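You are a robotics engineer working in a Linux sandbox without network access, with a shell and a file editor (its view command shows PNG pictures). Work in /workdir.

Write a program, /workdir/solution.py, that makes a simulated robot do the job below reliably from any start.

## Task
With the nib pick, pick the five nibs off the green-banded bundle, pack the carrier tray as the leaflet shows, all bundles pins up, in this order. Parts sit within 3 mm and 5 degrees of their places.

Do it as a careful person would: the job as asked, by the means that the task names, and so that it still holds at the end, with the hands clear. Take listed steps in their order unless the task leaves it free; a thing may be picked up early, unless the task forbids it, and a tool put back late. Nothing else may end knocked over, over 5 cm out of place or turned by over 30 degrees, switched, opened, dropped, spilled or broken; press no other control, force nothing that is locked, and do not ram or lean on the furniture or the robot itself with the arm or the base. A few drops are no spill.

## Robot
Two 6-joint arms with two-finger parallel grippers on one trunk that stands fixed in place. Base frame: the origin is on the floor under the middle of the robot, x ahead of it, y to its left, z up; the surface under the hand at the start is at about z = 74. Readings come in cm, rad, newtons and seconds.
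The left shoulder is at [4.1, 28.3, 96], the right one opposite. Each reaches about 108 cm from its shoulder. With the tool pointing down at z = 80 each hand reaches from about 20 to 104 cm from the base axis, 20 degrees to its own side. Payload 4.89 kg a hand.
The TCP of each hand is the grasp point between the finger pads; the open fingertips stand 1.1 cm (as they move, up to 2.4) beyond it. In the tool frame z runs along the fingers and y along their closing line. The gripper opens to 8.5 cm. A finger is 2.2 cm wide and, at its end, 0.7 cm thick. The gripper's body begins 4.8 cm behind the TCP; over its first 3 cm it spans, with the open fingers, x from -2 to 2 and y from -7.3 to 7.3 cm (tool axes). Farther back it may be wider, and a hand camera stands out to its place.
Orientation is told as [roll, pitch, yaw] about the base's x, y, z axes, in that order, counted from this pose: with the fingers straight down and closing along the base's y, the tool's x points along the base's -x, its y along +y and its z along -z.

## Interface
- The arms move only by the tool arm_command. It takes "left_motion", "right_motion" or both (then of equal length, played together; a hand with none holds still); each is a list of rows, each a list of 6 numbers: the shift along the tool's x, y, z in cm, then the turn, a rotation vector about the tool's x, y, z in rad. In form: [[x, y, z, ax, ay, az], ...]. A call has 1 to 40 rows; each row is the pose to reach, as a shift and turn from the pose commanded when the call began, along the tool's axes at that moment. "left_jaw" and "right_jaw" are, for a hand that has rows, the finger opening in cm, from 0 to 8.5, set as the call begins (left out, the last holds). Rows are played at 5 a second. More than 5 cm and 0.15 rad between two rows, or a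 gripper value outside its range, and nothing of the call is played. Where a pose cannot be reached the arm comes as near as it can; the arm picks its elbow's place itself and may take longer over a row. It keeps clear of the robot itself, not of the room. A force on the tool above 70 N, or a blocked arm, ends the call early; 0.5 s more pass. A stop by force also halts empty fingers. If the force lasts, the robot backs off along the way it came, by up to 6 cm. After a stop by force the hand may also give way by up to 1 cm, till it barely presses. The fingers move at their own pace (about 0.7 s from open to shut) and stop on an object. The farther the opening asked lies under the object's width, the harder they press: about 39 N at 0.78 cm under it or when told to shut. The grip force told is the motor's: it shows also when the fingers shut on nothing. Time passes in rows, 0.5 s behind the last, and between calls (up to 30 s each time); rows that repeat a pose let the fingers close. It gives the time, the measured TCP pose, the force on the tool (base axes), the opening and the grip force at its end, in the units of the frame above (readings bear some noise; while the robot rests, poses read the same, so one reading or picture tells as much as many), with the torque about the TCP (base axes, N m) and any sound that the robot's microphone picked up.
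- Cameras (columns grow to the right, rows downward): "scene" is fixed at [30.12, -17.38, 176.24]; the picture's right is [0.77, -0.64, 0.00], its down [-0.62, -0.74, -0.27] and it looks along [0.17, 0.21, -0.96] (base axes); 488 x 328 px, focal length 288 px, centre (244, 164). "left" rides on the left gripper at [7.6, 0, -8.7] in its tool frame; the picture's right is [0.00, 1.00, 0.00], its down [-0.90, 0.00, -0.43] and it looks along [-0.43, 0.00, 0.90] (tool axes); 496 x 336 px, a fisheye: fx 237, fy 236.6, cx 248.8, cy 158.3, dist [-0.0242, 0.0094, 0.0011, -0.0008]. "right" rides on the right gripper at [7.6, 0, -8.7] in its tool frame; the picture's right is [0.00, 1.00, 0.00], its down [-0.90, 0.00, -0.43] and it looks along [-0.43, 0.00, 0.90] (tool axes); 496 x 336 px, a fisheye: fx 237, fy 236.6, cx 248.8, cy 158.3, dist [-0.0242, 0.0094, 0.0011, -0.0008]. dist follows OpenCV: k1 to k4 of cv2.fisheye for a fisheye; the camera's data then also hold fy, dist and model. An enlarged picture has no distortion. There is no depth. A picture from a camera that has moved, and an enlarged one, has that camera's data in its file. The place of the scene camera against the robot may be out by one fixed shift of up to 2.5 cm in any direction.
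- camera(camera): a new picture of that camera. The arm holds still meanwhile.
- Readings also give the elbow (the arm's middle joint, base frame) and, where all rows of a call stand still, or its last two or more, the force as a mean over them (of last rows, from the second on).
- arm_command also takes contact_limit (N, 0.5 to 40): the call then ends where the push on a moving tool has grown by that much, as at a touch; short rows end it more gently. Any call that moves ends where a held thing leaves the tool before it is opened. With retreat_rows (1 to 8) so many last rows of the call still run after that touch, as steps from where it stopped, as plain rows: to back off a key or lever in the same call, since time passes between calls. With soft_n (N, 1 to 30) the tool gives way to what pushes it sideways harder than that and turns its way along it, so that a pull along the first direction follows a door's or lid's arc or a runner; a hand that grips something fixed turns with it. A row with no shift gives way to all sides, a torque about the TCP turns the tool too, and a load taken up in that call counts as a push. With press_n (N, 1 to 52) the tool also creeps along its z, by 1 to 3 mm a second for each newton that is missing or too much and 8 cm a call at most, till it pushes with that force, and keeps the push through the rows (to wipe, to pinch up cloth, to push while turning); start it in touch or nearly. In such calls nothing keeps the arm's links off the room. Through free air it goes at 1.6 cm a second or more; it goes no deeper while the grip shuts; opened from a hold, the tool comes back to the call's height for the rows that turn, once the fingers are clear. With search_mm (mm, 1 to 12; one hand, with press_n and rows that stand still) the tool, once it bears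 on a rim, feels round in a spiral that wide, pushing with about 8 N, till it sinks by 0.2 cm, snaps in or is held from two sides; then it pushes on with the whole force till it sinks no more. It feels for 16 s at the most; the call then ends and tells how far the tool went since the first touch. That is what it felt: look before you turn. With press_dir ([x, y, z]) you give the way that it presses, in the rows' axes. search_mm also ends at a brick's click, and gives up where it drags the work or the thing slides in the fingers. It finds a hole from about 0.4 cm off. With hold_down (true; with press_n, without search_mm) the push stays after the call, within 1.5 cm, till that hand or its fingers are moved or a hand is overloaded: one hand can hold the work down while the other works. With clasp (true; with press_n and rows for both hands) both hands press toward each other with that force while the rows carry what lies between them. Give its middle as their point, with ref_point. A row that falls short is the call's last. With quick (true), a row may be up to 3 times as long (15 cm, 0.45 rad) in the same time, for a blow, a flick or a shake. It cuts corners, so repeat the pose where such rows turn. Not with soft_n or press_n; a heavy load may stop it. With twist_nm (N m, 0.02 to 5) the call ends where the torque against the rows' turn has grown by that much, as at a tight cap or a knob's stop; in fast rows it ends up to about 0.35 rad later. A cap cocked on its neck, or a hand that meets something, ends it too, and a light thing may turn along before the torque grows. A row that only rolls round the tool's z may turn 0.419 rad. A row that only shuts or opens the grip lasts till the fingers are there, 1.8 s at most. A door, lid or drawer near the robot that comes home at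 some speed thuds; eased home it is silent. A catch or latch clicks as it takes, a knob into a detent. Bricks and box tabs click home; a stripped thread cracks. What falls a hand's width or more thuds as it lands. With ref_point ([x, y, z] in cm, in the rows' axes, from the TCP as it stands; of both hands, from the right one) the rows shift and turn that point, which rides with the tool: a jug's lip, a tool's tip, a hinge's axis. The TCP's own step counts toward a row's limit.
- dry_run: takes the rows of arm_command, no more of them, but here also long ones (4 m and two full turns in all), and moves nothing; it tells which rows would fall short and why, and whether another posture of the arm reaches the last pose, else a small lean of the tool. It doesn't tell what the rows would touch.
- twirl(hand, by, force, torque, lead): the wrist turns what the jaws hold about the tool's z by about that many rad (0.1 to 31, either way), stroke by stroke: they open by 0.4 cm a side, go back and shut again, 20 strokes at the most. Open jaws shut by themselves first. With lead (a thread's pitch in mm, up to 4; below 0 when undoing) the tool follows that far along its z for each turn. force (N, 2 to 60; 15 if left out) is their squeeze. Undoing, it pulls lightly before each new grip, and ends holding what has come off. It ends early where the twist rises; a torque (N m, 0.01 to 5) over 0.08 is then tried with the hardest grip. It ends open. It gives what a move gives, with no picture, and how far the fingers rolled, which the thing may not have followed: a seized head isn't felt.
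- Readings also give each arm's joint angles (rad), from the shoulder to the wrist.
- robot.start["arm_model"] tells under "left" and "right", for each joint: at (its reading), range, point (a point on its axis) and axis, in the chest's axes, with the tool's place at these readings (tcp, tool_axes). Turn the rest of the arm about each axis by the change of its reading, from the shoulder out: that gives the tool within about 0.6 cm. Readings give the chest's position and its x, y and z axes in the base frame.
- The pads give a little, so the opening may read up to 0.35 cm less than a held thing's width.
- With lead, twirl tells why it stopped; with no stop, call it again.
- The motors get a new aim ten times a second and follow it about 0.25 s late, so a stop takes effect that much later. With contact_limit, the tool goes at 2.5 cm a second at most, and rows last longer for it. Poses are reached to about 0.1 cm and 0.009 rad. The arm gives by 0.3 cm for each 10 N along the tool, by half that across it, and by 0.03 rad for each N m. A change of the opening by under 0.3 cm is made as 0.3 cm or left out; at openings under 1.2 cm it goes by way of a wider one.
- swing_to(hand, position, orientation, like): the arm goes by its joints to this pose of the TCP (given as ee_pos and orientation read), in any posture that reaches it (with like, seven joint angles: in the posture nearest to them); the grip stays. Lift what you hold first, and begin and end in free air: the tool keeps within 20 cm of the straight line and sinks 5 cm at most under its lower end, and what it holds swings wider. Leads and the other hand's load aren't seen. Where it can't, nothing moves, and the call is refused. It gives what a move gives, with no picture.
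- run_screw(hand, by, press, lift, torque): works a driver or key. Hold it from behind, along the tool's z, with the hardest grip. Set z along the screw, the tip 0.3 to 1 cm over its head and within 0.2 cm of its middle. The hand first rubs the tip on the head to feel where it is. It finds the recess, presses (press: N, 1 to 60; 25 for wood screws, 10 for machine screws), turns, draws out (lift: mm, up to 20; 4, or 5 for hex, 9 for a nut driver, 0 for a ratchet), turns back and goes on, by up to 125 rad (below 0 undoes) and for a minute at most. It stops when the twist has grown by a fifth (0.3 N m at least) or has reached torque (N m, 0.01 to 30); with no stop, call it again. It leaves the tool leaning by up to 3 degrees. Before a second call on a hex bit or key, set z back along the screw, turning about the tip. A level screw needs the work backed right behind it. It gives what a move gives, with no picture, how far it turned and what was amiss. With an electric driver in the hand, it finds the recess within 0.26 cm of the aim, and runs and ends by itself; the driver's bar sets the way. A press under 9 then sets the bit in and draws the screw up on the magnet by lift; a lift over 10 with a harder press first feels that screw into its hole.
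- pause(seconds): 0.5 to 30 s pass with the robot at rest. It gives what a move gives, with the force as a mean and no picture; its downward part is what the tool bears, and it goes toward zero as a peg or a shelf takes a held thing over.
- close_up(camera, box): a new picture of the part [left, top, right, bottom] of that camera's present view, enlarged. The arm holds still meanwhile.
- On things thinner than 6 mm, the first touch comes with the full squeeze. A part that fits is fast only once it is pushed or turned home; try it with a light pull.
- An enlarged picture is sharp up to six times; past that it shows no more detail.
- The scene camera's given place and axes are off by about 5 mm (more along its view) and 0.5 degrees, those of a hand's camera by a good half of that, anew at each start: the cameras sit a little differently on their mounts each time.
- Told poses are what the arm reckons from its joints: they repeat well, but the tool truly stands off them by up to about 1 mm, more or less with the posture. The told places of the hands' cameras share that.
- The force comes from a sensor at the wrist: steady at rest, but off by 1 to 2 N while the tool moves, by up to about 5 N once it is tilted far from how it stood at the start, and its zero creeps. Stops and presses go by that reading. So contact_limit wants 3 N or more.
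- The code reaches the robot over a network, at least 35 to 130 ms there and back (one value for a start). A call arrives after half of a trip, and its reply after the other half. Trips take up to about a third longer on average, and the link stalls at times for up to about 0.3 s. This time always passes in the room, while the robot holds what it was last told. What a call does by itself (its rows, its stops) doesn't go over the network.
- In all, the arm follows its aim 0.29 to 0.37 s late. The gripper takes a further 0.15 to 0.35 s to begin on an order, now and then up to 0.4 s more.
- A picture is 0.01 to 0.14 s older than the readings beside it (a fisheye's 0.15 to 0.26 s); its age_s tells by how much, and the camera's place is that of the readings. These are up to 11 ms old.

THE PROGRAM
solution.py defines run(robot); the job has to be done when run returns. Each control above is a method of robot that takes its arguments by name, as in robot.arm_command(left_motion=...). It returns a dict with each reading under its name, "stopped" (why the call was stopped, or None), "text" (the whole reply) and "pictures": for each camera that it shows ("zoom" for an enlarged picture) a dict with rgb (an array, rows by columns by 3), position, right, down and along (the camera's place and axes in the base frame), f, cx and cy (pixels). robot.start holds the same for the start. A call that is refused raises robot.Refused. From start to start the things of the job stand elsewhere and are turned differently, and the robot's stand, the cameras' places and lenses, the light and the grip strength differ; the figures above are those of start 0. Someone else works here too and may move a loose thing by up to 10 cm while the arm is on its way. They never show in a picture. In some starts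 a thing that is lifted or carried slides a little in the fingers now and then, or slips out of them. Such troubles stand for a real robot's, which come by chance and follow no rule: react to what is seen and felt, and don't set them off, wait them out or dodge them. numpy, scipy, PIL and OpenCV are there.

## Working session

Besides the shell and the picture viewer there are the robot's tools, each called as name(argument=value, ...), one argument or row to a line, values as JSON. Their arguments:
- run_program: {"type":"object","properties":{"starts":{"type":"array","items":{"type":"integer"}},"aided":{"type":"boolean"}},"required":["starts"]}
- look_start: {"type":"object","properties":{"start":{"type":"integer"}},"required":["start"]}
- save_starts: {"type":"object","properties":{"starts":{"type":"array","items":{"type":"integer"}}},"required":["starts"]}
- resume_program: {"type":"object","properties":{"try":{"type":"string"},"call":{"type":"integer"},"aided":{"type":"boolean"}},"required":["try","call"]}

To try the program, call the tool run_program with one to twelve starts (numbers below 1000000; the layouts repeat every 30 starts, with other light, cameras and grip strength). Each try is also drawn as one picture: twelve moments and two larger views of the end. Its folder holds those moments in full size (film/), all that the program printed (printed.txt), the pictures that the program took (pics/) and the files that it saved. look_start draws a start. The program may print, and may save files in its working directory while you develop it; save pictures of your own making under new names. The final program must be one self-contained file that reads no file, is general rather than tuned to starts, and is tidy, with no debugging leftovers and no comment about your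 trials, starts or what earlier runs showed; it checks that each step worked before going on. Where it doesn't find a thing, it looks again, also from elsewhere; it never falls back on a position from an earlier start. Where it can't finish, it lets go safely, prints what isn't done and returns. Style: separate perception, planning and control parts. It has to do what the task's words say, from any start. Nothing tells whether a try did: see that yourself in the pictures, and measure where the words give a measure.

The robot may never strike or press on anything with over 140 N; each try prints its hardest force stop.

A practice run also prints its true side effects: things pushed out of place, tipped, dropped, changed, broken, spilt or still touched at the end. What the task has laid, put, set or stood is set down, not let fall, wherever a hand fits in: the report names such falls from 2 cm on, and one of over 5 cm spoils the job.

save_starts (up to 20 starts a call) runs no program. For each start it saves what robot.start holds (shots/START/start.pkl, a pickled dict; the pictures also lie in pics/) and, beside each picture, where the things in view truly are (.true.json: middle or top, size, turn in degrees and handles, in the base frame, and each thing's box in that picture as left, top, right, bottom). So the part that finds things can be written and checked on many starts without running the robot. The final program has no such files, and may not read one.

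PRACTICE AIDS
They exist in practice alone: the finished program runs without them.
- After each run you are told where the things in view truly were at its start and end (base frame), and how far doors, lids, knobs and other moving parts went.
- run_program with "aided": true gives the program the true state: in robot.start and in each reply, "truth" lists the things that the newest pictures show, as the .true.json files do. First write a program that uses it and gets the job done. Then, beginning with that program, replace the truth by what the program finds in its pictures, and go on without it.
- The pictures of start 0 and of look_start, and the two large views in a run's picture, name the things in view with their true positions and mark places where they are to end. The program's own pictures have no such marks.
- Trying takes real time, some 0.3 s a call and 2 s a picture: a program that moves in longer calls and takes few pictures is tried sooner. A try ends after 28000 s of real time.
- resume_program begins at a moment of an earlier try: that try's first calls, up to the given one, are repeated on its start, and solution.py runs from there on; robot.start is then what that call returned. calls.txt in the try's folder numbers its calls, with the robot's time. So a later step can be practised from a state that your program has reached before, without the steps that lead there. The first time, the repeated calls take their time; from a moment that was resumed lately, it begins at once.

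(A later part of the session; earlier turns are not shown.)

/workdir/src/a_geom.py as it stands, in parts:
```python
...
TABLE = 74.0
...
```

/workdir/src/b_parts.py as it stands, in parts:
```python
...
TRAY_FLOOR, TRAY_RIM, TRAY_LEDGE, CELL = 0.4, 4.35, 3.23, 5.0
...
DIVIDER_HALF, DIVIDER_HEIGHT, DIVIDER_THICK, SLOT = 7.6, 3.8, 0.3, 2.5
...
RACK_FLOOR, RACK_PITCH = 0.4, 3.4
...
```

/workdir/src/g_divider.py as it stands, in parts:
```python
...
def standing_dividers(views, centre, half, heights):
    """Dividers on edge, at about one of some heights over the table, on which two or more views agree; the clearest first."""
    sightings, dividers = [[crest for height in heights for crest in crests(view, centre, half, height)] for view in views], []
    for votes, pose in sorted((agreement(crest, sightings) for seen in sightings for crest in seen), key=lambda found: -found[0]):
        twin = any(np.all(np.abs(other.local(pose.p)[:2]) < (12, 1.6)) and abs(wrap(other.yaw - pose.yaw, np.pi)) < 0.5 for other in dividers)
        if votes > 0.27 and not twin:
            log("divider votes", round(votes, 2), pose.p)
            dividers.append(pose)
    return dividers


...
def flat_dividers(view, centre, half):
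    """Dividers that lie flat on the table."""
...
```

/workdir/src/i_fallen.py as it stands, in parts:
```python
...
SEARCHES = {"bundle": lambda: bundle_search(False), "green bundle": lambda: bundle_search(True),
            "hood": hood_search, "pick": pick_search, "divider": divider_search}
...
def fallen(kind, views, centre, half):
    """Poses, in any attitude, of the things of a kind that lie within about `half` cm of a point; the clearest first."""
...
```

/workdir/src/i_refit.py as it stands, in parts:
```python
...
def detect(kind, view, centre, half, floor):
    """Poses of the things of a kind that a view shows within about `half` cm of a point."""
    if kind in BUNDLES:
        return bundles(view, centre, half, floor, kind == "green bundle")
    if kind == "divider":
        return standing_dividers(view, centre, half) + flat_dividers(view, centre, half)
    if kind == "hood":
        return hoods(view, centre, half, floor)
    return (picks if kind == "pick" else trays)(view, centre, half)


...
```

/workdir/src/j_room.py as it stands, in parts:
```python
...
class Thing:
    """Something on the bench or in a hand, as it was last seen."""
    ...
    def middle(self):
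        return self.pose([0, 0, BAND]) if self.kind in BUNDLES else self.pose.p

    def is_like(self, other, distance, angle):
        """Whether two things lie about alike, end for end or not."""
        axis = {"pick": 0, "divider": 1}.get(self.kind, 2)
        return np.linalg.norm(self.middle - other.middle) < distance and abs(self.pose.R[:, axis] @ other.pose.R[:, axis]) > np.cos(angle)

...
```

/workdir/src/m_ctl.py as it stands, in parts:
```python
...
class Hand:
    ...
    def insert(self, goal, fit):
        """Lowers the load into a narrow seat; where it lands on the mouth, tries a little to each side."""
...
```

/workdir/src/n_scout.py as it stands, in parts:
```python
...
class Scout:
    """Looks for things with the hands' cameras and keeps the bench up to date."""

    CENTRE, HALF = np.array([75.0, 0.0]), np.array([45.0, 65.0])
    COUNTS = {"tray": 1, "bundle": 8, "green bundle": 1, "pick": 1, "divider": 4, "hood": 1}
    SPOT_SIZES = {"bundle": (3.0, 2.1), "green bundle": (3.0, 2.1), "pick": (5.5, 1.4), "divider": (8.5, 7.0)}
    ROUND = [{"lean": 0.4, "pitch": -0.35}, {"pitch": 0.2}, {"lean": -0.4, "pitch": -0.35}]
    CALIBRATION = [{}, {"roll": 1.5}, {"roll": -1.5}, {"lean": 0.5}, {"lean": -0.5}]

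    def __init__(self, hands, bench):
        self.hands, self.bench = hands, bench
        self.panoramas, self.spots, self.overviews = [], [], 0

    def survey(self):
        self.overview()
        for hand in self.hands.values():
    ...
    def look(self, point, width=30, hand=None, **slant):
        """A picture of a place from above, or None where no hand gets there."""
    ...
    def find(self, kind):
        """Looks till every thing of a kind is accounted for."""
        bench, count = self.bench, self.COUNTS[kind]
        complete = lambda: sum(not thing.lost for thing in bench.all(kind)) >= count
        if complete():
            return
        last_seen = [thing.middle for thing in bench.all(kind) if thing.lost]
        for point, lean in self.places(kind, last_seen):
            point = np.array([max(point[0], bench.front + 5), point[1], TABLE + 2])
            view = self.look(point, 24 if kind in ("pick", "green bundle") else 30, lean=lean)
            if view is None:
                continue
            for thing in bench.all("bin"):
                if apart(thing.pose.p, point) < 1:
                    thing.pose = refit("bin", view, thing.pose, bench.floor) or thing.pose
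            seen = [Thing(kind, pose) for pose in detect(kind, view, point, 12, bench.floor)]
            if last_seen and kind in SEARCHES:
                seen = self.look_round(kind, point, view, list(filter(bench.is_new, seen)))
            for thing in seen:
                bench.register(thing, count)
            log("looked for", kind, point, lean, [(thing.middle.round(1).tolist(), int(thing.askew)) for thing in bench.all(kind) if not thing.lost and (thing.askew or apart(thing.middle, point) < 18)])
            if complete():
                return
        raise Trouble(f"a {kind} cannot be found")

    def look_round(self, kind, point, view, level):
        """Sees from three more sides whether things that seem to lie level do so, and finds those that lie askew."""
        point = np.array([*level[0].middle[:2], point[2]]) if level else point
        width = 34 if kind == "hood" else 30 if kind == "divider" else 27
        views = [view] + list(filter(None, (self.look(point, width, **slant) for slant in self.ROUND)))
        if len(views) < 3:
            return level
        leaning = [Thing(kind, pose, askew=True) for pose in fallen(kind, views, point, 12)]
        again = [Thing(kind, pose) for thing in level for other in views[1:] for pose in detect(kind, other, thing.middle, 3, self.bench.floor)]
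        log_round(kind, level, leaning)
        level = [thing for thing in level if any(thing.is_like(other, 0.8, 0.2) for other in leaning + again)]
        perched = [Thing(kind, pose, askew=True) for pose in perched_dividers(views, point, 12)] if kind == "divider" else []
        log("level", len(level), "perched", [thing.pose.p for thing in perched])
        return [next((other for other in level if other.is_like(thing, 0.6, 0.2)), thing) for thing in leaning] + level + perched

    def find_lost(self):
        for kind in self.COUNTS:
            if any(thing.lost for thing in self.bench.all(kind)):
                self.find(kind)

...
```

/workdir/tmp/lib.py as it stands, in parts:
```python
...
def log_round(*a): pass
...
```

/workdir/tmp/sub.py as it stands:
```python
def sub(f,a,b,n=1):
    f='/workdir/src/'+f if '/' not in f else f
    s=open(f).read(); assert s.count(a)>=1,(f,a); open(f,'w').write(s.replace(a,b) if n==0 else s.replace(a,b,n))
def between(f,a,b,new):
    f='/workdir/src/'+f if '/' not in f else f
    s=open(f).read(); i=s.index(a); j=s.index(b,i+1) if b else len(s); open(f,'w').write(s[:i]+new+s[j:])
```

```bash
cd /workdir && cat src/b_parts.py | head -70 && cat tmp/debug_head.py && cat build.sh resume.sh
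```

```text
# ------------------------------------------------------------------- shapes

def box(half_x, half_y, low, high, x=0.0, y=0.0):
    return np.array([[x + sx * half_x, y + sy * half_y, z]
                     for z in (low, high) for sx in (-1, 1) for sy in (-1, 1)])


def ring(radius, z, count=24):
    angles = np.arange(count) * 2 * np.pi / count
    return np.column_stack([radius * np.cos(angles), radius * np.sin(angles), np.full(count, z)])


def cylinder(radius, low, high):
    return np.vstack([ring(radius, low), ring(radius, high)])


def rounded(half_x, half_y, radius, z):
    return np.vstack([ring(radius, z, 16) + [sx * (half_x - radius), sy * (half_y - radius), 0]
                      for sx in (-1, 1) for sy in (-1, 1)])


def fingertip(gap):
    """How far the fingertips stand beyond the TCP at an opening."""
    return -3.29 + np.sqrt(32.5 - (gap / 2 - 0.6) ** 2)


def gripper_solids(gap):
    """Fingers, links and palm as convex solids in the tool frame."""
    half, tip, knuckle = gap / 2, fingertip(gap), 6.3 + gap / 7.5
    finger = [(half, tip), (half + 0.7, tip), (half + 1.25, tip - 0.7), (half + 1.25, tip - 4.1), (half, tip - 4.1)]
    links = [(half - 0.05, tip - 3.9), (half + 3.1, tip - 4.3), (knuckle, -6.5), (knuckle, -9.3), (0.2, -8.0)]
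    palm = [(0, -4.8), (2.0, -4.9), (4.1, -8.0), (0, -9.5)]
    return [np.array([[x, side * y, z] for y, z in profile for x in (-depth, depth)])
            for profile, depth in ((finger, 1.1), (links, 1.9), (palm, 2.0)) for side in (-1, 1)]


TRAY_PARTS = [box(7.95, 7.95, 0, 2.85), box(8.4, 8.4, 2.85, 3.23), box(7.86, 7.86, 3.23, 4.35)]
TRAY_FLOOR, TRAY_RIM, TRAY_LEDGE, CELL = 0.4, 4.35, 3.23, 5.0
BIN_HALF, BIN_RIM, BIN_FLOOR = np.array([9.55, 13.08]), 2.2, 0.3
BIN_PARTS = [np.vstack([rounded(*BIN_HALF, 3.0, 1.69), rounded(*BIN_HALF - 0.2, 2.8, BIN_RIM)])]

BAND, CORE, RIM, PINS = 2.95, 5.68, 6.0, 6.77
BUNDLES = ("bundle", "green bundle")
FIFTH = 2 * np.pi / 5
WEDGE = np.array([[0.24, 0], [1.65, -1.02], [1.81, -0.5], [1.86, 0], [1.81, 0.5], [1.65, 1.02]])
WEDGES = [np.column_stack([WEDGE, np.full(len(WEDGE), CORE)]) @ about_z(k * FIFTH).T for k in range(5)]

DIVIDER_HALF, DIVIDER_HEIGHT, DIVIDER_THICK, SLOT = 7.6, 3.8, 0.3, 2.5
DIVIDER_CORNERS = [(7.4, 0.0), (7.6, -0.4), (7.6, -3.4), (7.4, -3.8)]  # of one end, from the middle of the upper edge
PLATE = box(DIVIDER_HALF, DIVIDER_THICK / 2, -DIVIDER_HEIGHT / 2, DIVIDER_HEIGHT / 2)
RACK_FLOOR, RACK_PITCH = 0.4, 3.4

PICK_RADIUS, PICK_REST, NEEDLE = 0.55, 1.7, 6.45
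PICK_TAPE = cylinder(0.574, -4.74, 4.15)[:, [2, 0, 1]]
HOOD_HALF, HOOD_ROOF, KNOB_TOP = 8.35, 4.4, 6.5
KNOB = cylinder(1.27, 4.47, 6.3)
PICK_CONE = np.vstack([ring(0.475, 4.15), ring(0.406, 4.94), ring(0.208, 5.62)])[:, [2, 0, 1]]
RIM_OFFSET = 0.095
NIBS = np.array([heading(k * FIFTH) * 1.13 - UP * 0.14 for k in range(5)])


# debugging aids
import pickle, traceback, time
np.set_printoptions(precision=3, suppress=True, linewidth=170)
STATE = dict(t=0, calls=0, views=0, truth=[])
NAMES = {"bundle": "picked tube bundle", "green bundle": "green-banded bundle", "divider": "slotted divider", "pick": "nib pick", "hood": "dust hood", "tray": "carrier tray"}
import builtins
def log(*a):
    with open('log.txt', 'a') as f: builtins.print(f"[{STATE['t']:.0f} c{STATE['calls']} v{STATE['views']}]", *a, file=f)
def print(s):
    log(s); STATE['prints'] = STATE.get('prints', 0) + 1
    if STATE['prints'] < 5 or not s.startswith('Could'): builtins.print(f"[{STATE['t']:.0f} c{STATE['calls']}]", s)
def log_trace():
    tb = traceback.extract_tb(__import__("sys").exc_info()[2]); log("  at", " > ".join(f"{f.name}:{f.lineno}" for f in tb))
def log_reply(hand, reply, stopped, miss):
    STATE['t'] = reply['t']; STATE['calls'] += 1
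    extra = [l for l in reply['text'].split('\n') if l and not l.startswith(('left_', 'right_', 'chest', 't:'))]
    if stopped or (extra and any(k in ' '.join(extra).lower() for k in ('sound', 'thud', 'click'))):
        log("   reply", hand.name, stopped and stopped.replace("the force on the tool changed by as much as was asked; the commanded pose now lies on the row's line, as far along as the tool got", "CONTACT"), miss[:3], hand.force, hand.gap, ' | '.join(extra)[:260] if stopped == 'fell short' or not stopped else [e for e in extra if 'ound' in e])
def log_view(hand, v):
    STATE['calls'] += 1; STATE['views'] += 1
    d = dict(v.__dict__); d['rgb'] = cv2.imencode('.png', v.rgb.astype(np.uint8))[1]
    for k in ('told', 'eye', 'tool'): d[k] = (d[k].p, d[k].R)
    d['blocked'] = np.packbits(v.blocked); d['gap'] = hand.gap
    d['truth'] = STATE['truth'] = hand.robot.last.get('truth') or []
    d['things'] = [(t.kind, t.pose.p, t.pose.R, t.lost, t.seat is not None, t is hand.load) for t in hand.bench.things]
    d['held'] = (hand.held.p, hand.held.R) if hand.load else None
    pickle.dump(d, open(f"v{STATE['views']:03d}.pkl", 'wb'))
def log_change(thing, pose):
    tw = thing.pose.twist_to(pose); mid = pose([0, 0, 3.39]) if thing.kind in BUNDLES else pose.p
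    T = [t for t in STATE['truth'] if t['name'] == NAMES[thing.kind]]; s = ''
    if T:
        t = min(T, key=lambda t: np.linalg.norm(np.array(t['centre']) - mid))
        s = f"vs truth {(mid - t['centre']).round(2)} yaw {np.degrees(pose.yaw):.1f}/{t['yaw']} tilt {np.degrees(np.arccos(min(1, abs(pose.R[2, 2])))):.1f}/{t.get('tilt')}"
    log("  seen", thing.kind, mid.round(2), "change", (pose.p - thing.pose.p).round(2), np.degrees(tw[3:]).round(1), s)
import io, zlib, base64
class Packer(pickle.Pickler):
    def persistent_id(self, o):
        if isinstance(o, Spy) or isinstance(o, View): return ('none', '')
        if isinstance(o, type) and o.__module__ == Pose.__module__: return ('class', o.__name__)
        if isinstance(o, type) and issubclass(o, Exception): return ('none', '')
        if isinstance(o, np.ndarray) and o.ndim == 3 and o.size > 1e5: return ('array', o.shape)
class Unpacker(pickle.Unpickler):
    def persistent_load(self, pid): return {'none': lambda a: None, 'class': lambda a: globals()[a], 'array': lambda a: np.zeros(a, np.uint8)}[pid[0]](pid[1])
def snapshot():
    job = STATE.get('job')
    if job:
        f = io.BytesIO(); Packer(f).dump(job)
        with open('states.pkl', 'ab') as g: pickle.dump((STATE['calls'], zlib.compress(f.getvalue())), g)
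class Spy:
    def __init__(self, robot): self._r, self.last = robot, {}
    def __getattr__(self, n):
        a = getattr(self._r, n)
        if n in ('close_up', 'camera', 'arm_command'):
            def f(**k):
                snapshot(); r = a(**k)
                if n != 'arm_command': self.last = r
                return r
            return f
        return a
SAVED = None
def experiment(job):
    steps = job.steps()[1:]; job.steps = lambda: steps; STATE['job'] = None; job.run()
def run(robot):
    t0 = time.time(); robot = Spy(robot)
    if SAVED:
        job = Unpacker(io.BytesIO(zlib.decompress(base64.b64decode(SAVED)))).load()
        job.troubles = (Trouble, robot.Refused, ValueError); job.scout.panoramas = []
        for h in job.hands.values(): h.robot, h.jaw = robot, None
        for t in job.bench.things: t.shape = SHAPES[t.kind]
        experiment(job)
    else:
        job = STATE['job'] = Job(robot); job.run()
    print(f"real {round(time.time() - t0)} cpu {round(time.process_time())}")
def log_round(kind, level, leaning):
    def tell(t):
        mid = t.pose([0, 0, 3.39]) if kind in BUNDLES else t.pose([0, 0, 3.25]) if kind == 'hood' else t.pose.p
        T = [x for x in STATE['truth'] if x['name'] == NAMES[kind]]
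        x = min(T, key=lambda x: np.linalg.norm(np.array(x['centre']) - mid)) if T else None
        return f"{mid.round(1)} t{np.degrees(np.arccos(np.clip(t.pose.R[2, 2], -1, 1))):.0f}" + (f" (err {np.linalg.norm(mid - x['centre']):.2f} t{x['tilt']})" if x else '')
    log("round", kind, "LEVEL", *map(tell, level), "STEREO", *map(tell, leaning[:3]))
#!/bin/sh
# build.sh debug [extra.py] | final
cd /workdir
if [ "$1" = final ]; then cat src/[a-y]_*.py | grep -vE '^\s*log(_[a-z]+)?\(' > solution.py
else cat src/[a-y]_*.py tmp/debug_head.py $2 > solution.py; fi
python3 -c "import ast;ast.parse(open('solution.py').read())" && wc -l solution.py
#!/bin/sh
# resume.sh RUN CALL [experiment.py]
cd /workdir; ./build.sh debug $3
python3 - $1 $2 <<'P'
import sys,pickle,base64
f=open(f'runs/{sys.argv[1]}/states.pkl','rb')
while True:
    n,b=pickle.load(f)
    if n==int(sys.argv[2]): break
open('solution.py','a').write(f"\nSAVED = {base64.b64encode(b)!r}\n")
P
```

```bash
cd /workdir && cat src/k_plan.py
```

```text
# ---------------------------------------------------------- planning: grasps
# A grasp generator gives (cost, tool pose) for a thing's pose.

WIDTH = {"bundle": 4.03, "green bundle": 4.03, "divider": 0.3, "pick": 1.04, "hood": 2.5, "tray": 1.04}
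WIDE, NARROW = 1.55, 0.78  # by how much the fingers open beyond a thing's width
TOP_GRIP = 6.53
STAND_OFF = 6.0


def is_flat(thing):
    return thing.kind == "divider" and lying(thing.pose) and not thing.askew


def grip_width(thing, tool):
    """How wide a thing is between the fingers."""
    if abs(tool.R[:, 1] @ thing.pose.R[:, 2]) > 0.7:
        return DIVIDER_HEIGHT if thing.kind == "divider" else PINS
    return WIDTH[thing.kind]


def span(thing, tool):
    """How far the fingers must be apart to pass over a thing that may stand askew between them."""
    if thing.kind == "divider" and not lying(thing.pose) and not thing.askew:
        return DIVIDER_THICK + 2 * abs(tool.local(crest_of(thing.pose).p)[1])
    return grip_width(thing, tool)


def top_grasps(tray, pose):
    """Straight down on a standing bundle; the tray's diagonals are among the directions."""
    for yaw in wrap(tray.pose.yaw + np.radians(np.arange(0, 180, 15)), np.pi):
        yield abs(yaw) / 3, Pose(pose.p + UP * TOP_GRIP, tool_axes(yaw))


def leaning_grasps(pose):
    """On a bundle's pin half, leaning toward the pins, so that it can be stood up or laid down."""
    axis = pose.R[:, 2]
    backs = [heading(a) for a in np.radians(np.arange(0, 360, 30))] if upright(pose) else [UP]
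    spots = ((4.3, 0.8), (3.6, 0.8), (4.3, 1.35))
    for back, lean, (along, out), camera in itertools.product(backs, np.radians([45, 37, 53, 29]), spots, (-1, 1)):
        axes = axes_along(-(axis * np.sin(lean) + back * np.cos(lean)), camera * np.cross(axis, back))
        tool = Pose(pose.p + axis * along + back * out, axes)
        if pose.local(tool(gripper_cloud(5.6)))[:, 2].min() > 0.6:
            yield abs(lean - np.pi / 4) * 2 - along / 2 + out - axes[2, 0] / 4, tool


def shifting_grasps(pose):
    """On a lying bundle that is hemmed in: straight down across it or end to end, else at a slant."""
    ways = [(along, 0.0, WIDTH["bundle"]) for along in (3.0, 1.8, 4.2, 0.8, 5.2, 0.0)] + [(PINS / 2, np.pi / 2, PINS)]
    for (along, swing, width), depth, flip in itertools.product(ways, (1.0, 0.5), (0, np.pi)):
        tips = Pose(pose(UP * along) - UP * depth, tool_axes(bearing(pose.R[:, 2]) + swing + flip))
        yield abs(along - 3) / 3 + swing / 3 - depth, tips @ Pose(-UP * fingertip(width))
    yield from ((cost + 4, tool) for cost, tool in askew_bundle_grasps(pose))


def askew_bundle_grasps(pose):
    """From any side that is open above; along the axis only where nothing else serves and the pins are up."""
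    axis = pose.R[:, 2] * np.copysign(1, pose.R[2, 2] + 1e-3)
    leans = np.radians([0, 20, 45] + [70, 90] * bool(upright(pose)))
    for lean, angle, along, depth in itertools.product(leans, np.radians(np.arange(0, 360, 22.5)), (0, 1.1, 2.0), (1.0, 0.5)):
        back = pose.R @ heading(angle)
        way_in = -(axis * np.sin(lean) + back * np.cos(lean))
        for camera in (-1, 1) if way_in[2] < -0.55 else ():
            tips = Pose(pose(UP * RIM / 2) + axis * along - back * depth * np.cos(lean), axes_along(way_in, camera * np.cross(axis, back)))
            yield 2 * way_in[2] + along / 2 - depth + 2 * (lean > 1), backed(tips, fingertip(WIDTH["bundle"]))


def working_grasp(pose):
    """Leaning back from the pick's needle, so that the hand's camera looks along it."""
    yield 0.0, Pose(pose.p - pose.R[:, 0] + UP * 1.3, tool_axes(pose.yaw + np.pi, -np.pi / 4))


def stowing_grasps(pose):
    """Square on the pick, where the fingers will pass the posts of its rest."""
    for along, depth, roll, yaw in itertools.product((-0.55, 0.3, -1.4, 3.9, -5.1), (0.4, 0.25, 0.1), (0, 0.3, -0.3), (0, np.pi)):
        tips = pose @ Pose([along, 0, 0], turn([roll, 0, 0])) @ Pose(-UP * depth, tool_axes(yaw))
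        yield abs(along + 0.55) / 5 - 2 * depth + abs(roll) + yaw / 10, backed(tips, fingertip(WIDTH["pick"]))


def divider_grasps(bench, pose):
    """On the faces of a standing divider; a far one is leant toward the robot or taken off its middle."""
    crest, racked = crest_of(pose), bench.floor(pose.p) > TABLE
    tilts = (0, 0.04, -0.04, 0.08, -0.08) if racked else (0, 0.08, -0.08, 0.16, -0.16, 0.25, -0.25, 0.35, -0.35)
    pivot, depths = (DIVIDER_HEIGHT, (2.25, 1.8)) if racked else (0.75, (2.25, 1.5))
    for yaw, tilt, pitch, depth in itertools.product((0, np.pi), tilts, (0, 0.2, -0.2), depths):
        tips = crest @ Pose(-UP * pivot, turn([tilt, 0, 0])) @ Pose(UP * (pivot - depth), tool_axes(yaw, pitch))
        yield (2 + 2.5 * depth) * abs(tilt) + 3 * abs(pitch) - depth / 2, tips @ Pose(-UP * fingertip(0.3))


def edge_grasps(pose):
    """Across a flat divider, near an end, so that the other hand can take its middle."""
    for along, end, yaw in itertools.product((6.3, 5.5, 7.0, 7.4, 7.7, 7.9, 4.0, 0.0), (-1, 1), (0, np.pi)):
        tips = Pose(pose.p - UP * 0.02, about_z(pose.yaw)) @ Pose([end * along, 0, 0], tool_axes(yaw))
        yield abs(along - 6.3), tips @ Pose(-UP * fingertip(DIVIDER_HEIGHT))


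def askew_divider_grasps(pose):
    """Across its edges from the upper face, or on its faces from the upper edge."""
    face, edge = (pose.R[:, axis] * np.sign(pose.R[2, axis]) for axis in (1, 2))
    ways = [(face, edge, -depth, DIVIDER_HEIGHT, 6.3) for depth in (0.5, 0.25, 0.05)]
    ways += [(edge, face, DIVIDER_HEIGHT / 2 - depth, DIVIDER_THICK, 0.0) for depth in (1.6, 1.1, 0.7)]
    spots = (-7.3, -6.3, -5.3, -4.0, -1.2, 0.0, 1.2, 4.0, 5.3, 6.3, 7.3)
    for (out, across, height, width, best), along, pitch, camera in itertools.product(ways, spots, (0, 0.35, -0.35), (-1, 1)):
        way_in = -turn(across * pitch) @ out
        if way_in[2] < -0.4:
            tips = Pose(pose([along, 0, 0]) + out * height, axes_along(way_in, camera * across))
            yield 2 * way_in[2] + abs(abs(along) - best) / 8 + height + 2 * abs(pitch), backed(tips, fingertip(width))


def knob_grasps(pose):
    """On the hood's knob, square to its sides; pitched where that helps to reach it."""
    for quarter, pitch in itertools.product(range(4), (0, 0.2, 0.35, 0.5, 0.65)):
        tips = pose @ Pose(UP * (HOOD_ROOF + 0.2 + 1.1 * np.sin(pitch)), tool_axes(quarter * np.pi / 2, pitch))
        yield 2 * pitch + abs(wrap(pose.yaw + quarter * np.pi / 2)) / 5, tips @ Pose(-UP * fingertip(2.5))


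def wall_grasps(pose):
    """On a wall of the tray, over its flange."""
    for quarter, along, yaw, pitch in itertools.product(range(4), (0, -5, 5), (0, np.pi), (0, 0.25, 0.5)):
        tips = pose @ Pose(R=about_z(quarter * np.pi / 2)) @ Pose([along, 7.87, 2.2], tool_axes(yaw, pitch))
        yield pitch + abs(along) / 15, tips @ Pose(-UP * fingertip(1.0))


def backed(tool, distance):
    """The tool drawn back along its fingers."""
    return tool @ Pose(-UP * distance)


def wrist_is_clear(arm, bench, tool):
    """Whether the wrist, which hangs low behind a tool that leans outward, stays over the things."""
    joints = arm.chain(arm.posture(tool))[1][3:5]
    underside = filled(np.vstack([joint + ring(5.0, -6.8, 8) for joint in joints]), 2.0)
    return underside[:, 2].min() > TABLE + 1 and bench.distances(underside).min() > 0


def workable_grasps(arm, bench, thing, grasps):
    """Some grasps that an arm can reach and that leave room for the fingers, each with its opening, the best first."""
    rated = []
    for cost, tool in sorted(grasps(thing.pose), key=lambda grasp: grasp[0]):
        if rated and cost > min(grasp[0] for grasp in rated):
            break
        if thing.askew and bench.clearance(tool, grip_width(thing, tool), [thing]) < 0:
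            continue
        ease = min(arm.ease(tool), arm.ease(backed(tool, 2.5)))
        if ease < 0.02 or arm.ease(arm.within(backed(tool, STAND_OFF))) < 0 or not wrist_is_clear(arm, bench, tool):
            continue
        for narrower, opening in enumerate(span(thing, tool) + np.array([WIDE, NARROW])):
            room = min(bench.clearance(backed(tool, d), opening, [thing]) + d / 5 for d in (0, 1, 2.5, STAND_OFF))
            if room > thing.margin:
                rated.append((cost + 0.1 / (room + 0.05) + 0.05 / ease + 0.2 * narrower, tool, opening))
    return [grasp[1:] for grasp in sorted(rated, key=lambda grasp: grasp[0])]


def centred(kind, held):
    """A thing's pose in the tool frame once the closing fingers have lined it up."""
    if kind == "tray" or kind in BUNDLES and abs(held.R[1, 2]) > 0.7:
        return held
    for axis in {"divider": np.argsort(np.abs(held.R[1]))[:2], "pick": (0,)}.get(kind, (2,)):
        line = held.R[:, axis]
        held = Pose(held.p, turn(np.cross(line, unit(line * [1, 0, 1]))) @ held.R)
    return Pose(held.p * [1, 0, 1], held.R)


def way_out(bench, thing):
    """A small sideways shift that lets a flat divider rise past what overhangs it."""
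    points = thing.pose(thing.cloud()) + np.outer(np.arange(0.1, 2.6, 0.4), UP)[:, None]
    room = lambda shift: min(bench.distances(points + shift, [thing]).min(), 0.3) - np.linalg.norm(shift) / 10
    return max((thing.pose.R[:, 2] * [1, 1, 0] * aside for aside in np.arange(-0.6, 0.61, 0.1)), key=room)


def stations(legs):
    """Points along a way of straight legs that begins at the origin."""
    return np.cumsum(np.repeat(np.divide(legs, 5), 5, axis=-2), axis=-2)


def sliding_ways(arm, bench, thing, body):
    """Level ways of two legs, the second maybe nil, that slide a thing's points onto free table in reach; the best first."""
    steps = np.arange(-23, 23.1, 1.0)
    bodies = body + lattice(steps, steps, [0]).reshape(len(steps), len(steps), 1, 3)
    distances = np.minimum(bench.distances(bodies, [thing]), bodies[..., 0] - bench.front)
    worth = np.minimum(distances.min(axis=-1), 2.5) + np.minimum(arm.slack(bodies.mean(axis=-2)), 1.0)
    legs = [heading(angle) * far for angle in np.radians(np.arange(0, 360, 20)) for far in (4, 6, 8, 11)]
    ways = np.array(list(itertools.product(legs, [np.zeros(3)] + legs)))
    along = lambda values: ndimage.map_coordinates(values, np.moveaxis(stations(ways)[..., :2] - steps[0], -1, 0), order=1)
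    overlaps = along(np.mean(distances < 0, axis=-1)).reshape(len(ways), 2, -1).mean(axis=-1)
    costs = np.sum(np.linalg.norm(ways, axis=-1) * (0.1 + 4 * overlaps), axis=1) - along(worth)[:, -1]
    return ways[np.argsort(costs)[:200]]


def raking_stroke(arm, bench, thing):
    """A tool pose with shut fingertips on top of a thing, and the level shifts that draw it free; or None."""
    pose, yaw = thing.pose, bearing(thing.pose.R[:, 2 if thing.kind in BUNDLES else 0])
    spot = thing.middle + UP * WIDTH[thing.kind] / 2
    if thing.kind == "divider":
        edge = pose.R[:, 2] * np.sign(pose.R[2, 2])
        spot, pose = pose.p + edge * DIVIDER_HEIGHT / 2 * (edge[2] > 0.85), Pose(pose.p, about_z(yaw) @ turn([np.pi / 2, 0, 0]))
    body, across = pose(thing.cloud()), heading(bearing(spot - arm.points[0]) - np.pi / 2)
    ways = sliding_ways(arm, bench, thing, body + UP * (TABLE + 0.15 - body[:, 2].min()))
    for legs, lean, quarters in itertools.product(ways, (0, 0.2, 0.4, 0.6), (0, 2, 1, 3)):
        tool = backed(Pose(spot + UP * lean, turn(across * lean) @ tool_axes(yaw + quarters * np.pi / 2)), fingertip(0.0))
        stroke = [tool] + [tool.shifted(shift) for shift in stations(legs)]
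        if all(bench.clearance(step.shifted(UP * 0.2), 0.0, [thing]) > -0.2 and arm.ease(step) > 0.05 for step in stroke):
            return tool, [leg for leg in legs if leg.any()]
    return None


def nearest_grasp(grasps, former):
    return min((tool for _, tool in grasps), key=lambda tool: pose_distance(tool, former), default=None)


# ---------------------------------------------------------- planning: places

CELLS = [np.array([i, j, 0.0]) * CELL + UP * TRAY_FLOOR for i in (-1, 0, 1) for j in (-1, 0, 1) if i or j]
MIDDLE_CELL = UP * TRAY_FLOOR
HOOD_SEAT = Pose(UP * TRAY_LEDGE)

# Two dividers with the slots up, then two across them with the slots down.
DIVIDER_SEATS = [Pose(R=about_z(layer * np.pi / 2)) @ Pose([0, side * SLOT, TRAY_FLOOR + DIVIDER_HEIGHT / 2], way_up)
                 for layer, way_up in enumerate((np.eye(3), HALF_TURN)) for side in (-1, 1)]

# Heights over the seat: to hover at, of its mouth, and under which a thing is in; then the step
# of a sideways search for the mouth, and the push in N that tells of a stop.
Fit = collections.namedtuple("Fit", "hover mouth sunk play push")
FITS = {"bundle": Fit(8.2, 3.8, 1.5, 0.25, 4), "divider": Fit(6.2, 3.95, 1.7, 0.13, 6), "hood": Fit(5.4, 1.12, 0.85, 0.2, 5)}
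FITS["green bundle"] = FITS["bundle"]


def seat_under(tray, thing):
    """The seat that a thing is seen to be in, or None."""
    seats = {"bundle": map(Pose, CELLS), "green bundle": [Pose(MIDDLE_CELL)], "divider": DIVIDER_SEATS, "hood": [HOOD_SEAT]}
    pose = tray.inverse() @ thing.pose
    return next((seat for seat in seats.get(thing.kind, []) if np.linalg.norm(pose.p - seat.p) < 0.8 and pose.R[:, 2] @ seat.R[:, 2] > 0.9), None)


def equivalent_seats(kind, seat, held):
    """The poses in the tray that are as good as `seat`, for a thing held at `held` in the tool frame."""
    if kind in BUNDLES:
        facing = bearing(held.R.T @ [-1.0, 0, 0])
        return [Pose(seat.p, about_z(np.pi / 4 + k * np.pi / 2 - facing)) for k in range(4)]
    count = 4 if kind == "hood" else 2
    return [seat @ Pose(R=about_z(k * 2 * np.pi / count)) for k in range(count)]


def easiest_seat(arm, bench, kind, seat, held):
    """The equivalent seat that the arm serves best, or None."""
    tray, rated = bench.one("tray").pose, []
    for option in equivalent_seats(kind, seat, held):
        tool = tray @ option @ held.inverse()
        ease = min(arm.ease(tool), arm.ease(tool.shifted(UP * 7)))
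        if ease > 0.02 and bench.before_backdrop(tool(gripper_cloud(4.0))).min() > 0.5:
            rated.append((abs(wrap(bearing(-tool.R[:, 0]) - bearing(tool.p - arm.points[0]))) + 0.1 / ease, option))
    return min(rated, key=lambda pair: pair[0])[1] if rated else None


def tray_slack(arms, bench, tray):
    """By how much the places in a tray lie within reach and before the backdrop."""
    cells = tray(CELLS)
    left, right = (arms[name].slack(cells) for name in HANDS)
    order = np.argsort(right - left)
    dividers = arms["left"].slack(tray([seat.p for seat in DIVIDER_SEATS]))
    return min(left[order[:4]].min(), right[order[4:]].min(), dividers.min(), bench.before_backdrop(cells).min() - 2.5)


def tray_moves(arms, bench, without):
    """Poses with everything in reach that the tray can be slid to, the nearest first."""
    tray = bench.one("tray")
    rim = np.vstack([filled(box(8.4, 0, z, z, y=8.4), 1.0) @ about_z(k * np.pi / 2).T for k in range(4) for z in (0.2, 2.0, 3.2)])
    room = lambda pose: bench.distances(pose(rim), [tray] + bench.packed() + without).min()
    steps = itertools.product(np.arange(-30, 9, 1.0), np.arange(-18, 18.1, 1.5), np.radians([0, -15, 15, -28, 28]))
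    steps = sorted(steps, key=lambda step: np.hypot(*step[:2]) + 12 * abs(step[2]))
    least = min(room(tray.pose) - 0.1, 0.5)
    for margin, (dx, dy, dyaw) in itertools.product((0.8, 0.1), steps):
        goal = Pose(tray.pose.p + [dx, dy, 0], about_z(dyaw) @ tray.pose.R)
        if tray_slack(arms, bench, goal) > margin and goal(rim)[:, 0].min() > bench.front and room(goal) > margin + 0.4:
            if all(room(tray.pose.blend(goal, share)) > least for share in np.arange(0.1, 1, 0.1)):
                yield goal


def sliding_grasps(arm, bench, goal, pose):
    """The grasps on the tray's wall that also serve where it is slid to."""
    for (cost, tool), (_, there) in zip(wall_grasps(pose), wall_grasps(goal)):
        if arm.ease(there) > 0.1 and bench.clearance(there, WIDTH["tray"] + WIDE, bench.all("tray") + bench.packed()) > 0.3:
            yield cost, tool


def free_spots(arm, bench, near, without, radius):
    """Places in a bin or on the table with `radius` cm of room round them, the nearest first."""
    grid = np.moveaxis(np.mgrid[-30:30.1:1.5, -60:60.1:1.5], 0, -1).reshape(-1, 2)
    spots = np.column_stack([near[:2] + grid, np.full(len(grid), TABLE)])
    spots = spots[(spots[:, 0] > bench.front + radius + 1) & (arm.slack(spots) > 3)]
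    ys = [thing.pose.p[1] for thing in bench.all("bin")]
    spots = spots[(spots[:, 1] > min(ys) - 20 + radius) & (spots[:, 1] < max(ys) + 20 - radius)]
    spots[:, 2] = [bench.floor(spot) for spot in spots]
    blocks = [block for thing in bench.things if thing not in without for block in thing.blocks()]
    blocks += [Block(Pose([*point[:2], TABLE]), (3.0, 3.0, 4.0), 3.0) for point in bench.avoided]
    room = np.min([block.distances(spots + UP * z) for block in blocks for z in (0.3, 2.0)] + [bench.before_backdrop(spots) - 4], axis=0)
    cost = np.linalg.norm((spots - near)[:, :2], axis=1) / 6 - np.minimum(room, radius + 2)
    return [spots[i] for i in np.argsort(cost) if room[i] > radius]


def resting_pose(thing, held):
    """How a held thing can rest on a level floor at the origin, turned so that the side to take it from looks along x."""
    base = Pose()
    if thing.kind in BUNDLES and held.R[2, 2] > (-0.8 if thing.askew else -0.3):
        axes = levelling(TOOL_DOWN @ held.R[:, 2]) @ TOOL_DOWN @ held.R
        return Pose([-BAND, 0, 2.0], about_z(-bearing(axes[:, 2])) @ axes)
    if thing.kind == "divider":
        upward = 1 + int(np.abs(held.R[2, 1:]).argmax())
        side = -np.sign(held.R[2, upward])
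        base = Pose(UP * thing.shape[0].half[upward], turn([side * np.pi / 2 if upward == 1 else (side < 0) * np.pi, 0, 0]))
    return Pose(R=about_z(-bearing(base.R @ held.R.T @ [-0.3, 0, -1]))) @ base


def free_place(arm, bench, thing, held, near, keep_off):
    """A pose in which a held thing can be put down with room to take it again, or None."""
    base, width = resting_pose(thing, held), grip_width(thing, thing.pose @ held.inverse())
    body, yaws = base(thing.cloud()), np.radians(sorted(range(0, 360, 30), key=lambda degrees: abs(degrees - 180)))
    spots = [spot for spot in free_spots(arm, bench, near, [thing], 9.0 if thing.kind == "hood" else 3.0)
             if all(apart(spot, point) > 15.5 for point in keep_off) and (spot[2] == TABLE or thing.kind in BUNDLES)]
    for room, spot, yaw in itertools.product((2.2, 0.7) if lying(base) else (0.7,), spots[:100] + spots[100::3], yaws):
        place = Pose(spot, about_z(yaw))
        tool = place @ base @ held.inverse()
        if (place(body)[:, 0].min() > bench.front and bench.distances(place(body), [thing]).min() > room
                and min(arm.ease(tool), arm.ease(tool.shifted(UP * 9))) > 0.2 and wrist_is_clear(arm, bench, tool)
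                and bench.clearance(tool.shifted(UP * 1.0 * (width == DIVIDER_HEIGHT)), width + WIDE, [thing]) > 0.55):
            return place @ base
    return None


def hand_over(arms, bench, giver, held, slots_up):
    """Tool poses for the hand that holds a divider by its edges, and for the other, which takes it by its faces."""
    slant = np.array([0, SIDE[giver], 1]) / np.sqrt(2)
    face, slots = slant * -np.sign(held.R[2, 1]), slant * [1, -1, 1] * (1 if slots_up else -1)
    options = []
    for swing, yaw in itertools.product((0, 0.3, -0.3), (0, np.pi)):
        divider = Pose([bench.front + 14, bench.middle_line(), bench.top() + 5],
                       about_z(swing) @ np.column_stack([np.cross(face, slots), face, slots]))
        giving, crest = divider @ held.inverse(), divider @ Pose(R=np.eye(3) if slots_up else HALF_TURN)
        along = crest.local(giving(UP * fingertip(DIVIDER_HEIGHT)))[0]
        taking = crest @ Pose([np.copysign(max(0.8, 6.3 - abs(along)), -along), 0, 0.1 + fingertip(0.3)], tool_axes(yaw))
        options.append((min(arms[giver].ease(giving), arms[OTHER[giver]].ease(taking), 0.5) - abs(swing) / 10, giving, taking))
    return max(options, key=lambda option: option[0])[1:]


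# The green bundle is held with its cap toward the right hand, whose needle comes up at it from the side.

CAP_NORMAL = np.array([0.0, -0.966, 0.259])
PICKING_AXES = tool_axes(-np.pi / 2, -np.pi / 3)


def showing_pose(bench, held):
    """The pose in which the held green bundle shows its cap, over the free strip between the bins."""
    back = np.cross(CAP_NORMAL, [1.0, 0, 0])
    frame = Pose([bench.front + 11, bench.middle_line() + 3, bench.top() + 6.5],
                 np.column_stack([back, np.cross(back, CAP_NORMAL), -CAP_NORMAL]))
    return frame @ Pose(R=about_z(-bearing(held.R.T @ -UP)))


def needle_at(point, held):
    """The tool pose that puts the held pick's needle at a point."""
    return Pose(point - PICKING_AXES @ held([NEEDLE, 0, 0]), PICKING_AXES)


def vantage(arm, bench, target, distance, yaw=0.0, pitch=-0.15, lean=0.0, roll=0.0):
    """A tool pose from which the hand's camera sees a point from about that distance, or None."""
    outward = bearing(np.asarray(target) - arm.points[0])
    for extra in np.arange(0, 0.9, 0.1):
        axes = turn(heading(outward + np.pi / 2) * -extra) @ turn(heading(yaw) * lean) @ tool_axes(yaw, pitch) @ about_z(roll)
        for reach in np.arange(distance, distance + 16, 2.0):
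            tool = Pose(np.asarray(target) - axes @ (CAMERA_AT + reach * (CAMERA_AXIS + [0.11, 0, 0.05])), axes)
            points = tool(gripper_cloud(8.5))
            if points[:, 2].min() > bench.top() + 5 and bench.before_backdrop(points).min() > 2:
                break
        if arm.ease(tool) > 0.1 and bench.before_backdrop(points).min() > 2:
            return tool
    return None


def sweep(arm, start, joints, goal, spacing):
    """Poses along a straight way to `goal`, turning the way that the joints allow."""
    there = arm.posture(goal)
    if there is None:
        raise Trouble(f"a hand cannot reach {goal.p.round()}")
    first, last = (turn_vector(pose.R @ arm.chain(q)[0].R.T) for pose, q in ((start, joints), (goal, there)))
    count = 1 + int(max(np.linalg.norm(goal.p - start.p) / spacing, np.abs(there - joints).max() / 0.11))
    return [Pose(start.p + (goal.p - start.p) * share,
                 turn(first * (1 - share) + last * share) @ arm.chain(joints + (there - joints) * share)[0].R)
            for share in np.linspace(0, 1, count + 1)]


def way_over(arm, bench, start, joints, goal, cloud):
    """Poses that lead to `goal`, or to over it, with gripper and load (`cloud`) above everything and before the backdrop."""
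    poses = sweep(arm, start, joints, goal, 4.0)
    lifts = np.array([max(0.0, bench.top() + 1.2 - pose(cloud)[:, 2].min()) for pose in poses])
    lifts[1:-1] = ndimage.maximum_filter1d(lifts, 3)[1:-1]
    way = []
    for index, (pose, lift) in enumerate(zip(poses, lifts)):
        pose = pose.shifted(UP * lift)
        if 0 < index < len(poses) - 1:
            pose = pose.shifted([np.clip(bench.before_backdrop(pose(cloud)).min() - 1.5, -10, 0), 0, 0])
        way.append(arm.within(pose) if lift or 0 < index < len(poses) - 1 else pose)
    return way
```

```bash
cd /workdir && python3 - <<'E'
import sys; sys.path.insert(0,'tmp'); from sub import *
sub('src/i_refit.py','''        return standing_dividers(view, centre, half) + flat_dividers(view, centre, half)''','''        return flat_dividers(view, centre, half)''')
sub('src/i_refit.py','''"""Poses of the things of a kind that a view shows within about `half` cm of a point."""''','''"""Poses of the things of a kind that one view shows within about `half` cm of a point; a divider on edge takes more views."""''')
sub('src/n_scout.py','''            if last_seen and kind in SEARCHES:
                seen = self.look_round(kind, point, view, list(filter(bench.is_new, seen)))
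''','''            if kind == "divider" or last_seen and kind in SEARCHES:
                seen = self.look_round(kind, point, view, list(filter(bench.is_new, seen)), bool(last_seen))
''')
between('src/n_scout.py','    def look_round(','    def find_lost(','''    def look_round(self, kind, point, view, level, mislaid):
        """Sees from three more sides whether things that seem to lie level do so, and finds those on edge or, if mislaid, askew."""
        point = np.array([*level[0].middle[:2], point[2]]) if level else point
        width = 34 if kind == "hood" else 30 if kind == "divider" else 27
        views = [view] + list(filter(None, (self.look(point, width, **slant) for slant in self.ROUND)))
        leaning, perched = [], []
        if len(views) > 2:
            leaning = [Thing(kind, pose, askew=True) for pose in fallen(kind, views, point, 12)] if mislaid else []
            again = [Thing(kind, pose) for thing in level for other in views[1:] for pose in detect(kind, other, thing.middle, 3, self.bench.floor)]
            log_round(kind, level, leaning)
            level = [thing for thing in level if any(thing.is_like(other, 0.8, 0.2) for other in leaning + again)]
        if kind == "divider":
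            standing = standing_dividers(views, point, 12, self.PERCHES if mislaid else self.PERCHES[:1])
            raised = lambda pose: pose.p[2] > TABLE + RACK_FLOOR + DIVIDER_HEIGHT / 2
            level += [Thing(kind, pose) for pose in standing if not raised(pose)]
            perched = [Thing(kind, pose, askew=True) for pose in standing if mislaid and raised(pose)]
            log_round(kind, level, perched)
        return [next((other for other in level if other.is_like(thing, 0.6, 0.2)), thing) for thing in leaning] + level + perched

''')
sub('src/n_scout.py','''    CALIBRATION = [''','''    PERCHES = (RACK_FLOOR / 2, 2.0, TRAY_RIM)  # heights that a divider may stand at: on a floor, on rails or a bin, on the tray
    CALIBRATION = [''')
sub('src/g_divider.py','votes > 0.27','votes > 0.32')
E
sed -n 128,160p src/n_scout.py; cat tmp/sub.py; ./build.sh debug; python3 tmp/deval2.py | tail -30
```

```text
                bench.register(thing, count)
            log("looked for", kind, point, lean, [(thing.middle.round(1).tolist(), int(thing.askew)) for thing in bench.all(kind) if not thing.lost and (thing.askew or apart(thing.middle, point) < 18)])
            if complete():
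                return
        raise Trouble(f"a {kind} cannot be found")

    def look_round(self, kind, point, view, level, mislaid):
        """Sees from three more sides whether things that seem to lie level do so, and finds those on edge or, if mislaid, askew."""
        point = np.array([*level[0].middle[:2], point[2]]) if level else point
        width = 34 if kind == "hood" else 30 if kind == "divider" else 27
        views = [view] + list(filter(None, (self.look(point, width, **slant) for slant in self.ROUND)))
        leaning, perched = [], []
        if len(views) > 2:
            leaning = [Thing(kind, pose, askew=True) for pose in fallen(kind, views, point, 12)] if mislaid else []
            again = [Thing(kind, pose) for thing in level for other in views[1:] for pose in detect(kind, other, thing.middle, 3, self.bench.floor)]
            log_round(kind, level, leaning)
            level = [thing for thing in level if any(thing.is_like(other, 0.8, 0.2) for other in leaning + again)]
        if kind == "divider":
            standing = standing_dividers(views, point, 12, self.PERCHES if mislaid else self.PERCHES[:1])
            raised = lambda pose: pose.p[2] > TABLE + RACK_FLOOR + DIVIDER_HEIGHT / 2
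            level += [Thing(kind, pose) for pose in standing if not raised(pose)]
            perched = [Thing(kind, pose, askew=True) for pose in standing if mislaid and raised(pose)]
            log_round(kind, level, perched)
        return [next((other for other in level if other.is_like(thing, 0.6, 0.2)), thing) for thing in leaning] + level + perched

    def find_lost(self):
        for kind in self.COUNTS:
            if any(thing.lost for thing in self.bench.all(kind)):
                self.find(kind)

    def screens(self, view, thing):
        """The pixels in which loads and packed things may hide a thing."""
        loads = [hand.load for hand in self.hands.values() if hand.load]
def sub(f,a,b,n=1):
    f='/workdir/src/'+f if '/' not in f else f
    s=open(f).read(); assert s.count(a)>=1,(f,a); open(f,'w').write(s.replace(a,b) if n==0 else s.replace(a,b,n))
def between(f,a,b,new):
    f='/workdir/src/'+f if '/' not in f else f
    s=open(f).read(); i=s.index(a); j=s.index(b,i+1) if b else len(s); open(f,'w').write(s[:i]+new+s[j:])
2948 solution.py
12 024_start34/v057 MISS [73.7, 34.0, 76.3] t180
23 024_start39/v041 MISS [78.3, -7.8, 76.3] t0
40 024_start58/v092 FALSE [84.2 27.9 76.1] m0.54 e[ 0.2  0.3 -0.8] t172 MISS [84.0, 27.6, 76.9] t172
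41 024_start58/v106 MISS [76.4, 2.3, 76.3] t0 MISS [79.4, 4.3, 76.3] t180
51 025_start48/v068 MISS [83.7, 24.0, 76.3] t180
{'ok': 101, 'miss': 6, 'false': 1} [ 0.019 -0.049 -0.12   0.688] [0.124 0.077 0.154 0.117] [0.422 0.193 0.2   0.83 ] [0.37 0.39 0.52 0.73]
```

```bash
cd /workdir && timeout 550 python3 tmp/t3.py 2>&1 | tail -34
```

```text
89.5
0 [8, 2] 5.0  [0, 0, 0, 0] [5, 6, 11, 10, 8, 6, 8, 6] 0 1.2
1 [10, 2] 0.5  [0, 0, 0, 0] [5, 4, 12, 10, 6, 8, 8, 6] 0 1.1
2 [4, 2] -7.2 ([-9.0, 1.5], -15, [4, 8]) [0, 0, 0, 12] [5, 4, 12, 10, 4, 10, 8, 4] 11 1.8
3 [4, 2] -1.5 ([-2.0, 1.5], 0, [8, 14]) [0, 0, 0, 0] [5, 4, 14, 8, 6, 8, 6, 6] 0 1.1
4 [6, 2] 6.4  [0, 0, 0, 0] [4, 6, 10, 10, 6, 6, 6, 6] 0 1.0
5 [12, 2] -10.2 ([-8.0, -6.0], -15, [10, 8]) [0, 0, 0, 0] [5, 4, 8, 10, 4, 6, 8, 4] 0 1.2
6 [2, 2] -1.2 ([-3.0, 0.0], 0, [12, 8]) [0, 14, 0, 5] [4, 4, 10, 10, 4, 6, 8, 4] 11 1.7
7 [6, 2] 0.2  [0, 0, 0, 0] [5, 4, 14, 10, 6, 8, 6, 4] 0 1.0
8 [11, 2] -9.1 ([-9.0, 4.5], 0, [8, 6]) [0, 0, 0, 0] [5, 4, 14, 10, 6, 6, 6, 4] 0 1.3
9 [10, 2] 0.2  [0, 0, 0, 0] [5, 2, 11, 10, 6, 8, 8, 2] 0 1.0
10 [5, 2] -9.9 ([-9.0, -6.0], 0, [8, 4]) [0, 0, 0, 0] [5, 4, 14, 10, 4, 6, 8, 4] 11 1.2
11 [2, 2] 5.3  [0, 0, 0, 0] [5, 6, 10, 10, 8, 6, 8, 6] 0 1.0
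12 [2, 2] -0.5 ([-1.0, -1.5], 0, [16, 12]) [0, 0, 5, 0] [4, 4, 14, 8, 6, 8, 6, 4] 0 1.2
13 [12, 2] -6.9 ([-9.0, 0.0], 0, [8, 8]) [0, 0, 0, 2] [5, 4, 14, 10, 4, 6, 6, 4] 11 1.4
14 [12, 2] -7.0 ([-7.0, -4.5], 0, [14, 8]) [0, 0, 0, 0] [5, 6, 14, 10, 4, 6, 8, 4] 0 1.2
15 [4, 2] -2.8 ([0.0, 1.5], 0, [12, 16]) [None, 0, 0, 0] [4, 4, 11, 10, 6, 6, 6, 6] 0 1.1
16 [2, 2] -4.2 ([-5.0, -1.5], 0, [10, 8]) [0, 0, 0, 0] [5, 4, 14, 10, 6, 6, 8, 4] 0 1.1
17 [6, 2] -8.9 ([-10.0, 4.5], 15, [4, 8]) [0, 0, 0, 12] [5, 4, 8, 10, 4, 8, 8, 4] 11 1.6
18 [4, 2] -2.3 ([-3.0, 1.5], 0, [8, 10]) [0, 0, 0, 0] [5, 4, 10, 8, 6, 8, 8, 4] 0 1.1
19 [10, 2] -15.5 ([-18.0, 0.0], 0, [12, 12]) [0, 14, 0, 2] [5, 2, 14, 10, 2, 6, 8, 4] 11 2.2
20 [10, 2] -6.1 ([-6.0, 4.5], 0, [10, 16]) [0, 0, 0, 0] [5, 6, 10, 10, 8, 8, 6, 8] 0 1.2
21 [10, 2] 1.7  [0, 0, 0, 0] [4, 6, 12, 10, 6, 8, 8, 6] 0 1.1
22 [6, 2] 3.0  [0, 0, 0, 0] [5, 4, 8, 10, 4, 6, 8, 4] 0 1.0
23 [2, 2] 7.9  [0, 0, 0, 0] [5, 6, 12, 8, 8, 6, 8, 6] 0 0.9
24 [12, 2] 3.2  [0, 0, 0, 0] [5, 6, 14, 10, 6, 8, 8, 6] 0 1.0
25 [10, 2] 2.6  [0, 0, 0, 0] [5, 6, 12, 8, 6, 8, 6, 6] 0 1.1
26 [4, 2] -10.5 ([-11.0, -4.5], 15, [6, 20]) [0, 0, 0, 2] [5, 2, 14, 10, 2, 8, 8, 2] 11 1.9
27 [7, 2] -0.8 ([-2.0, 0.0], 0, [12, 16]) [0, 0, 0, 0] [4, 2, 14, 6, 2, 6, 8, 2] 0 1.3
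28 [12, 2] -4.0 ([-4.0, -3.0], 0, [10, 8]) [0, 0, 0, 0] [5, 4, 14, 10, 6, 8, 6, 4] 0 1.2
29 [10, 2] 10.1  [0, 0, 0, 0] [5, 6, 10, 10, 6, 5, 8, 6] 0 1.0
```

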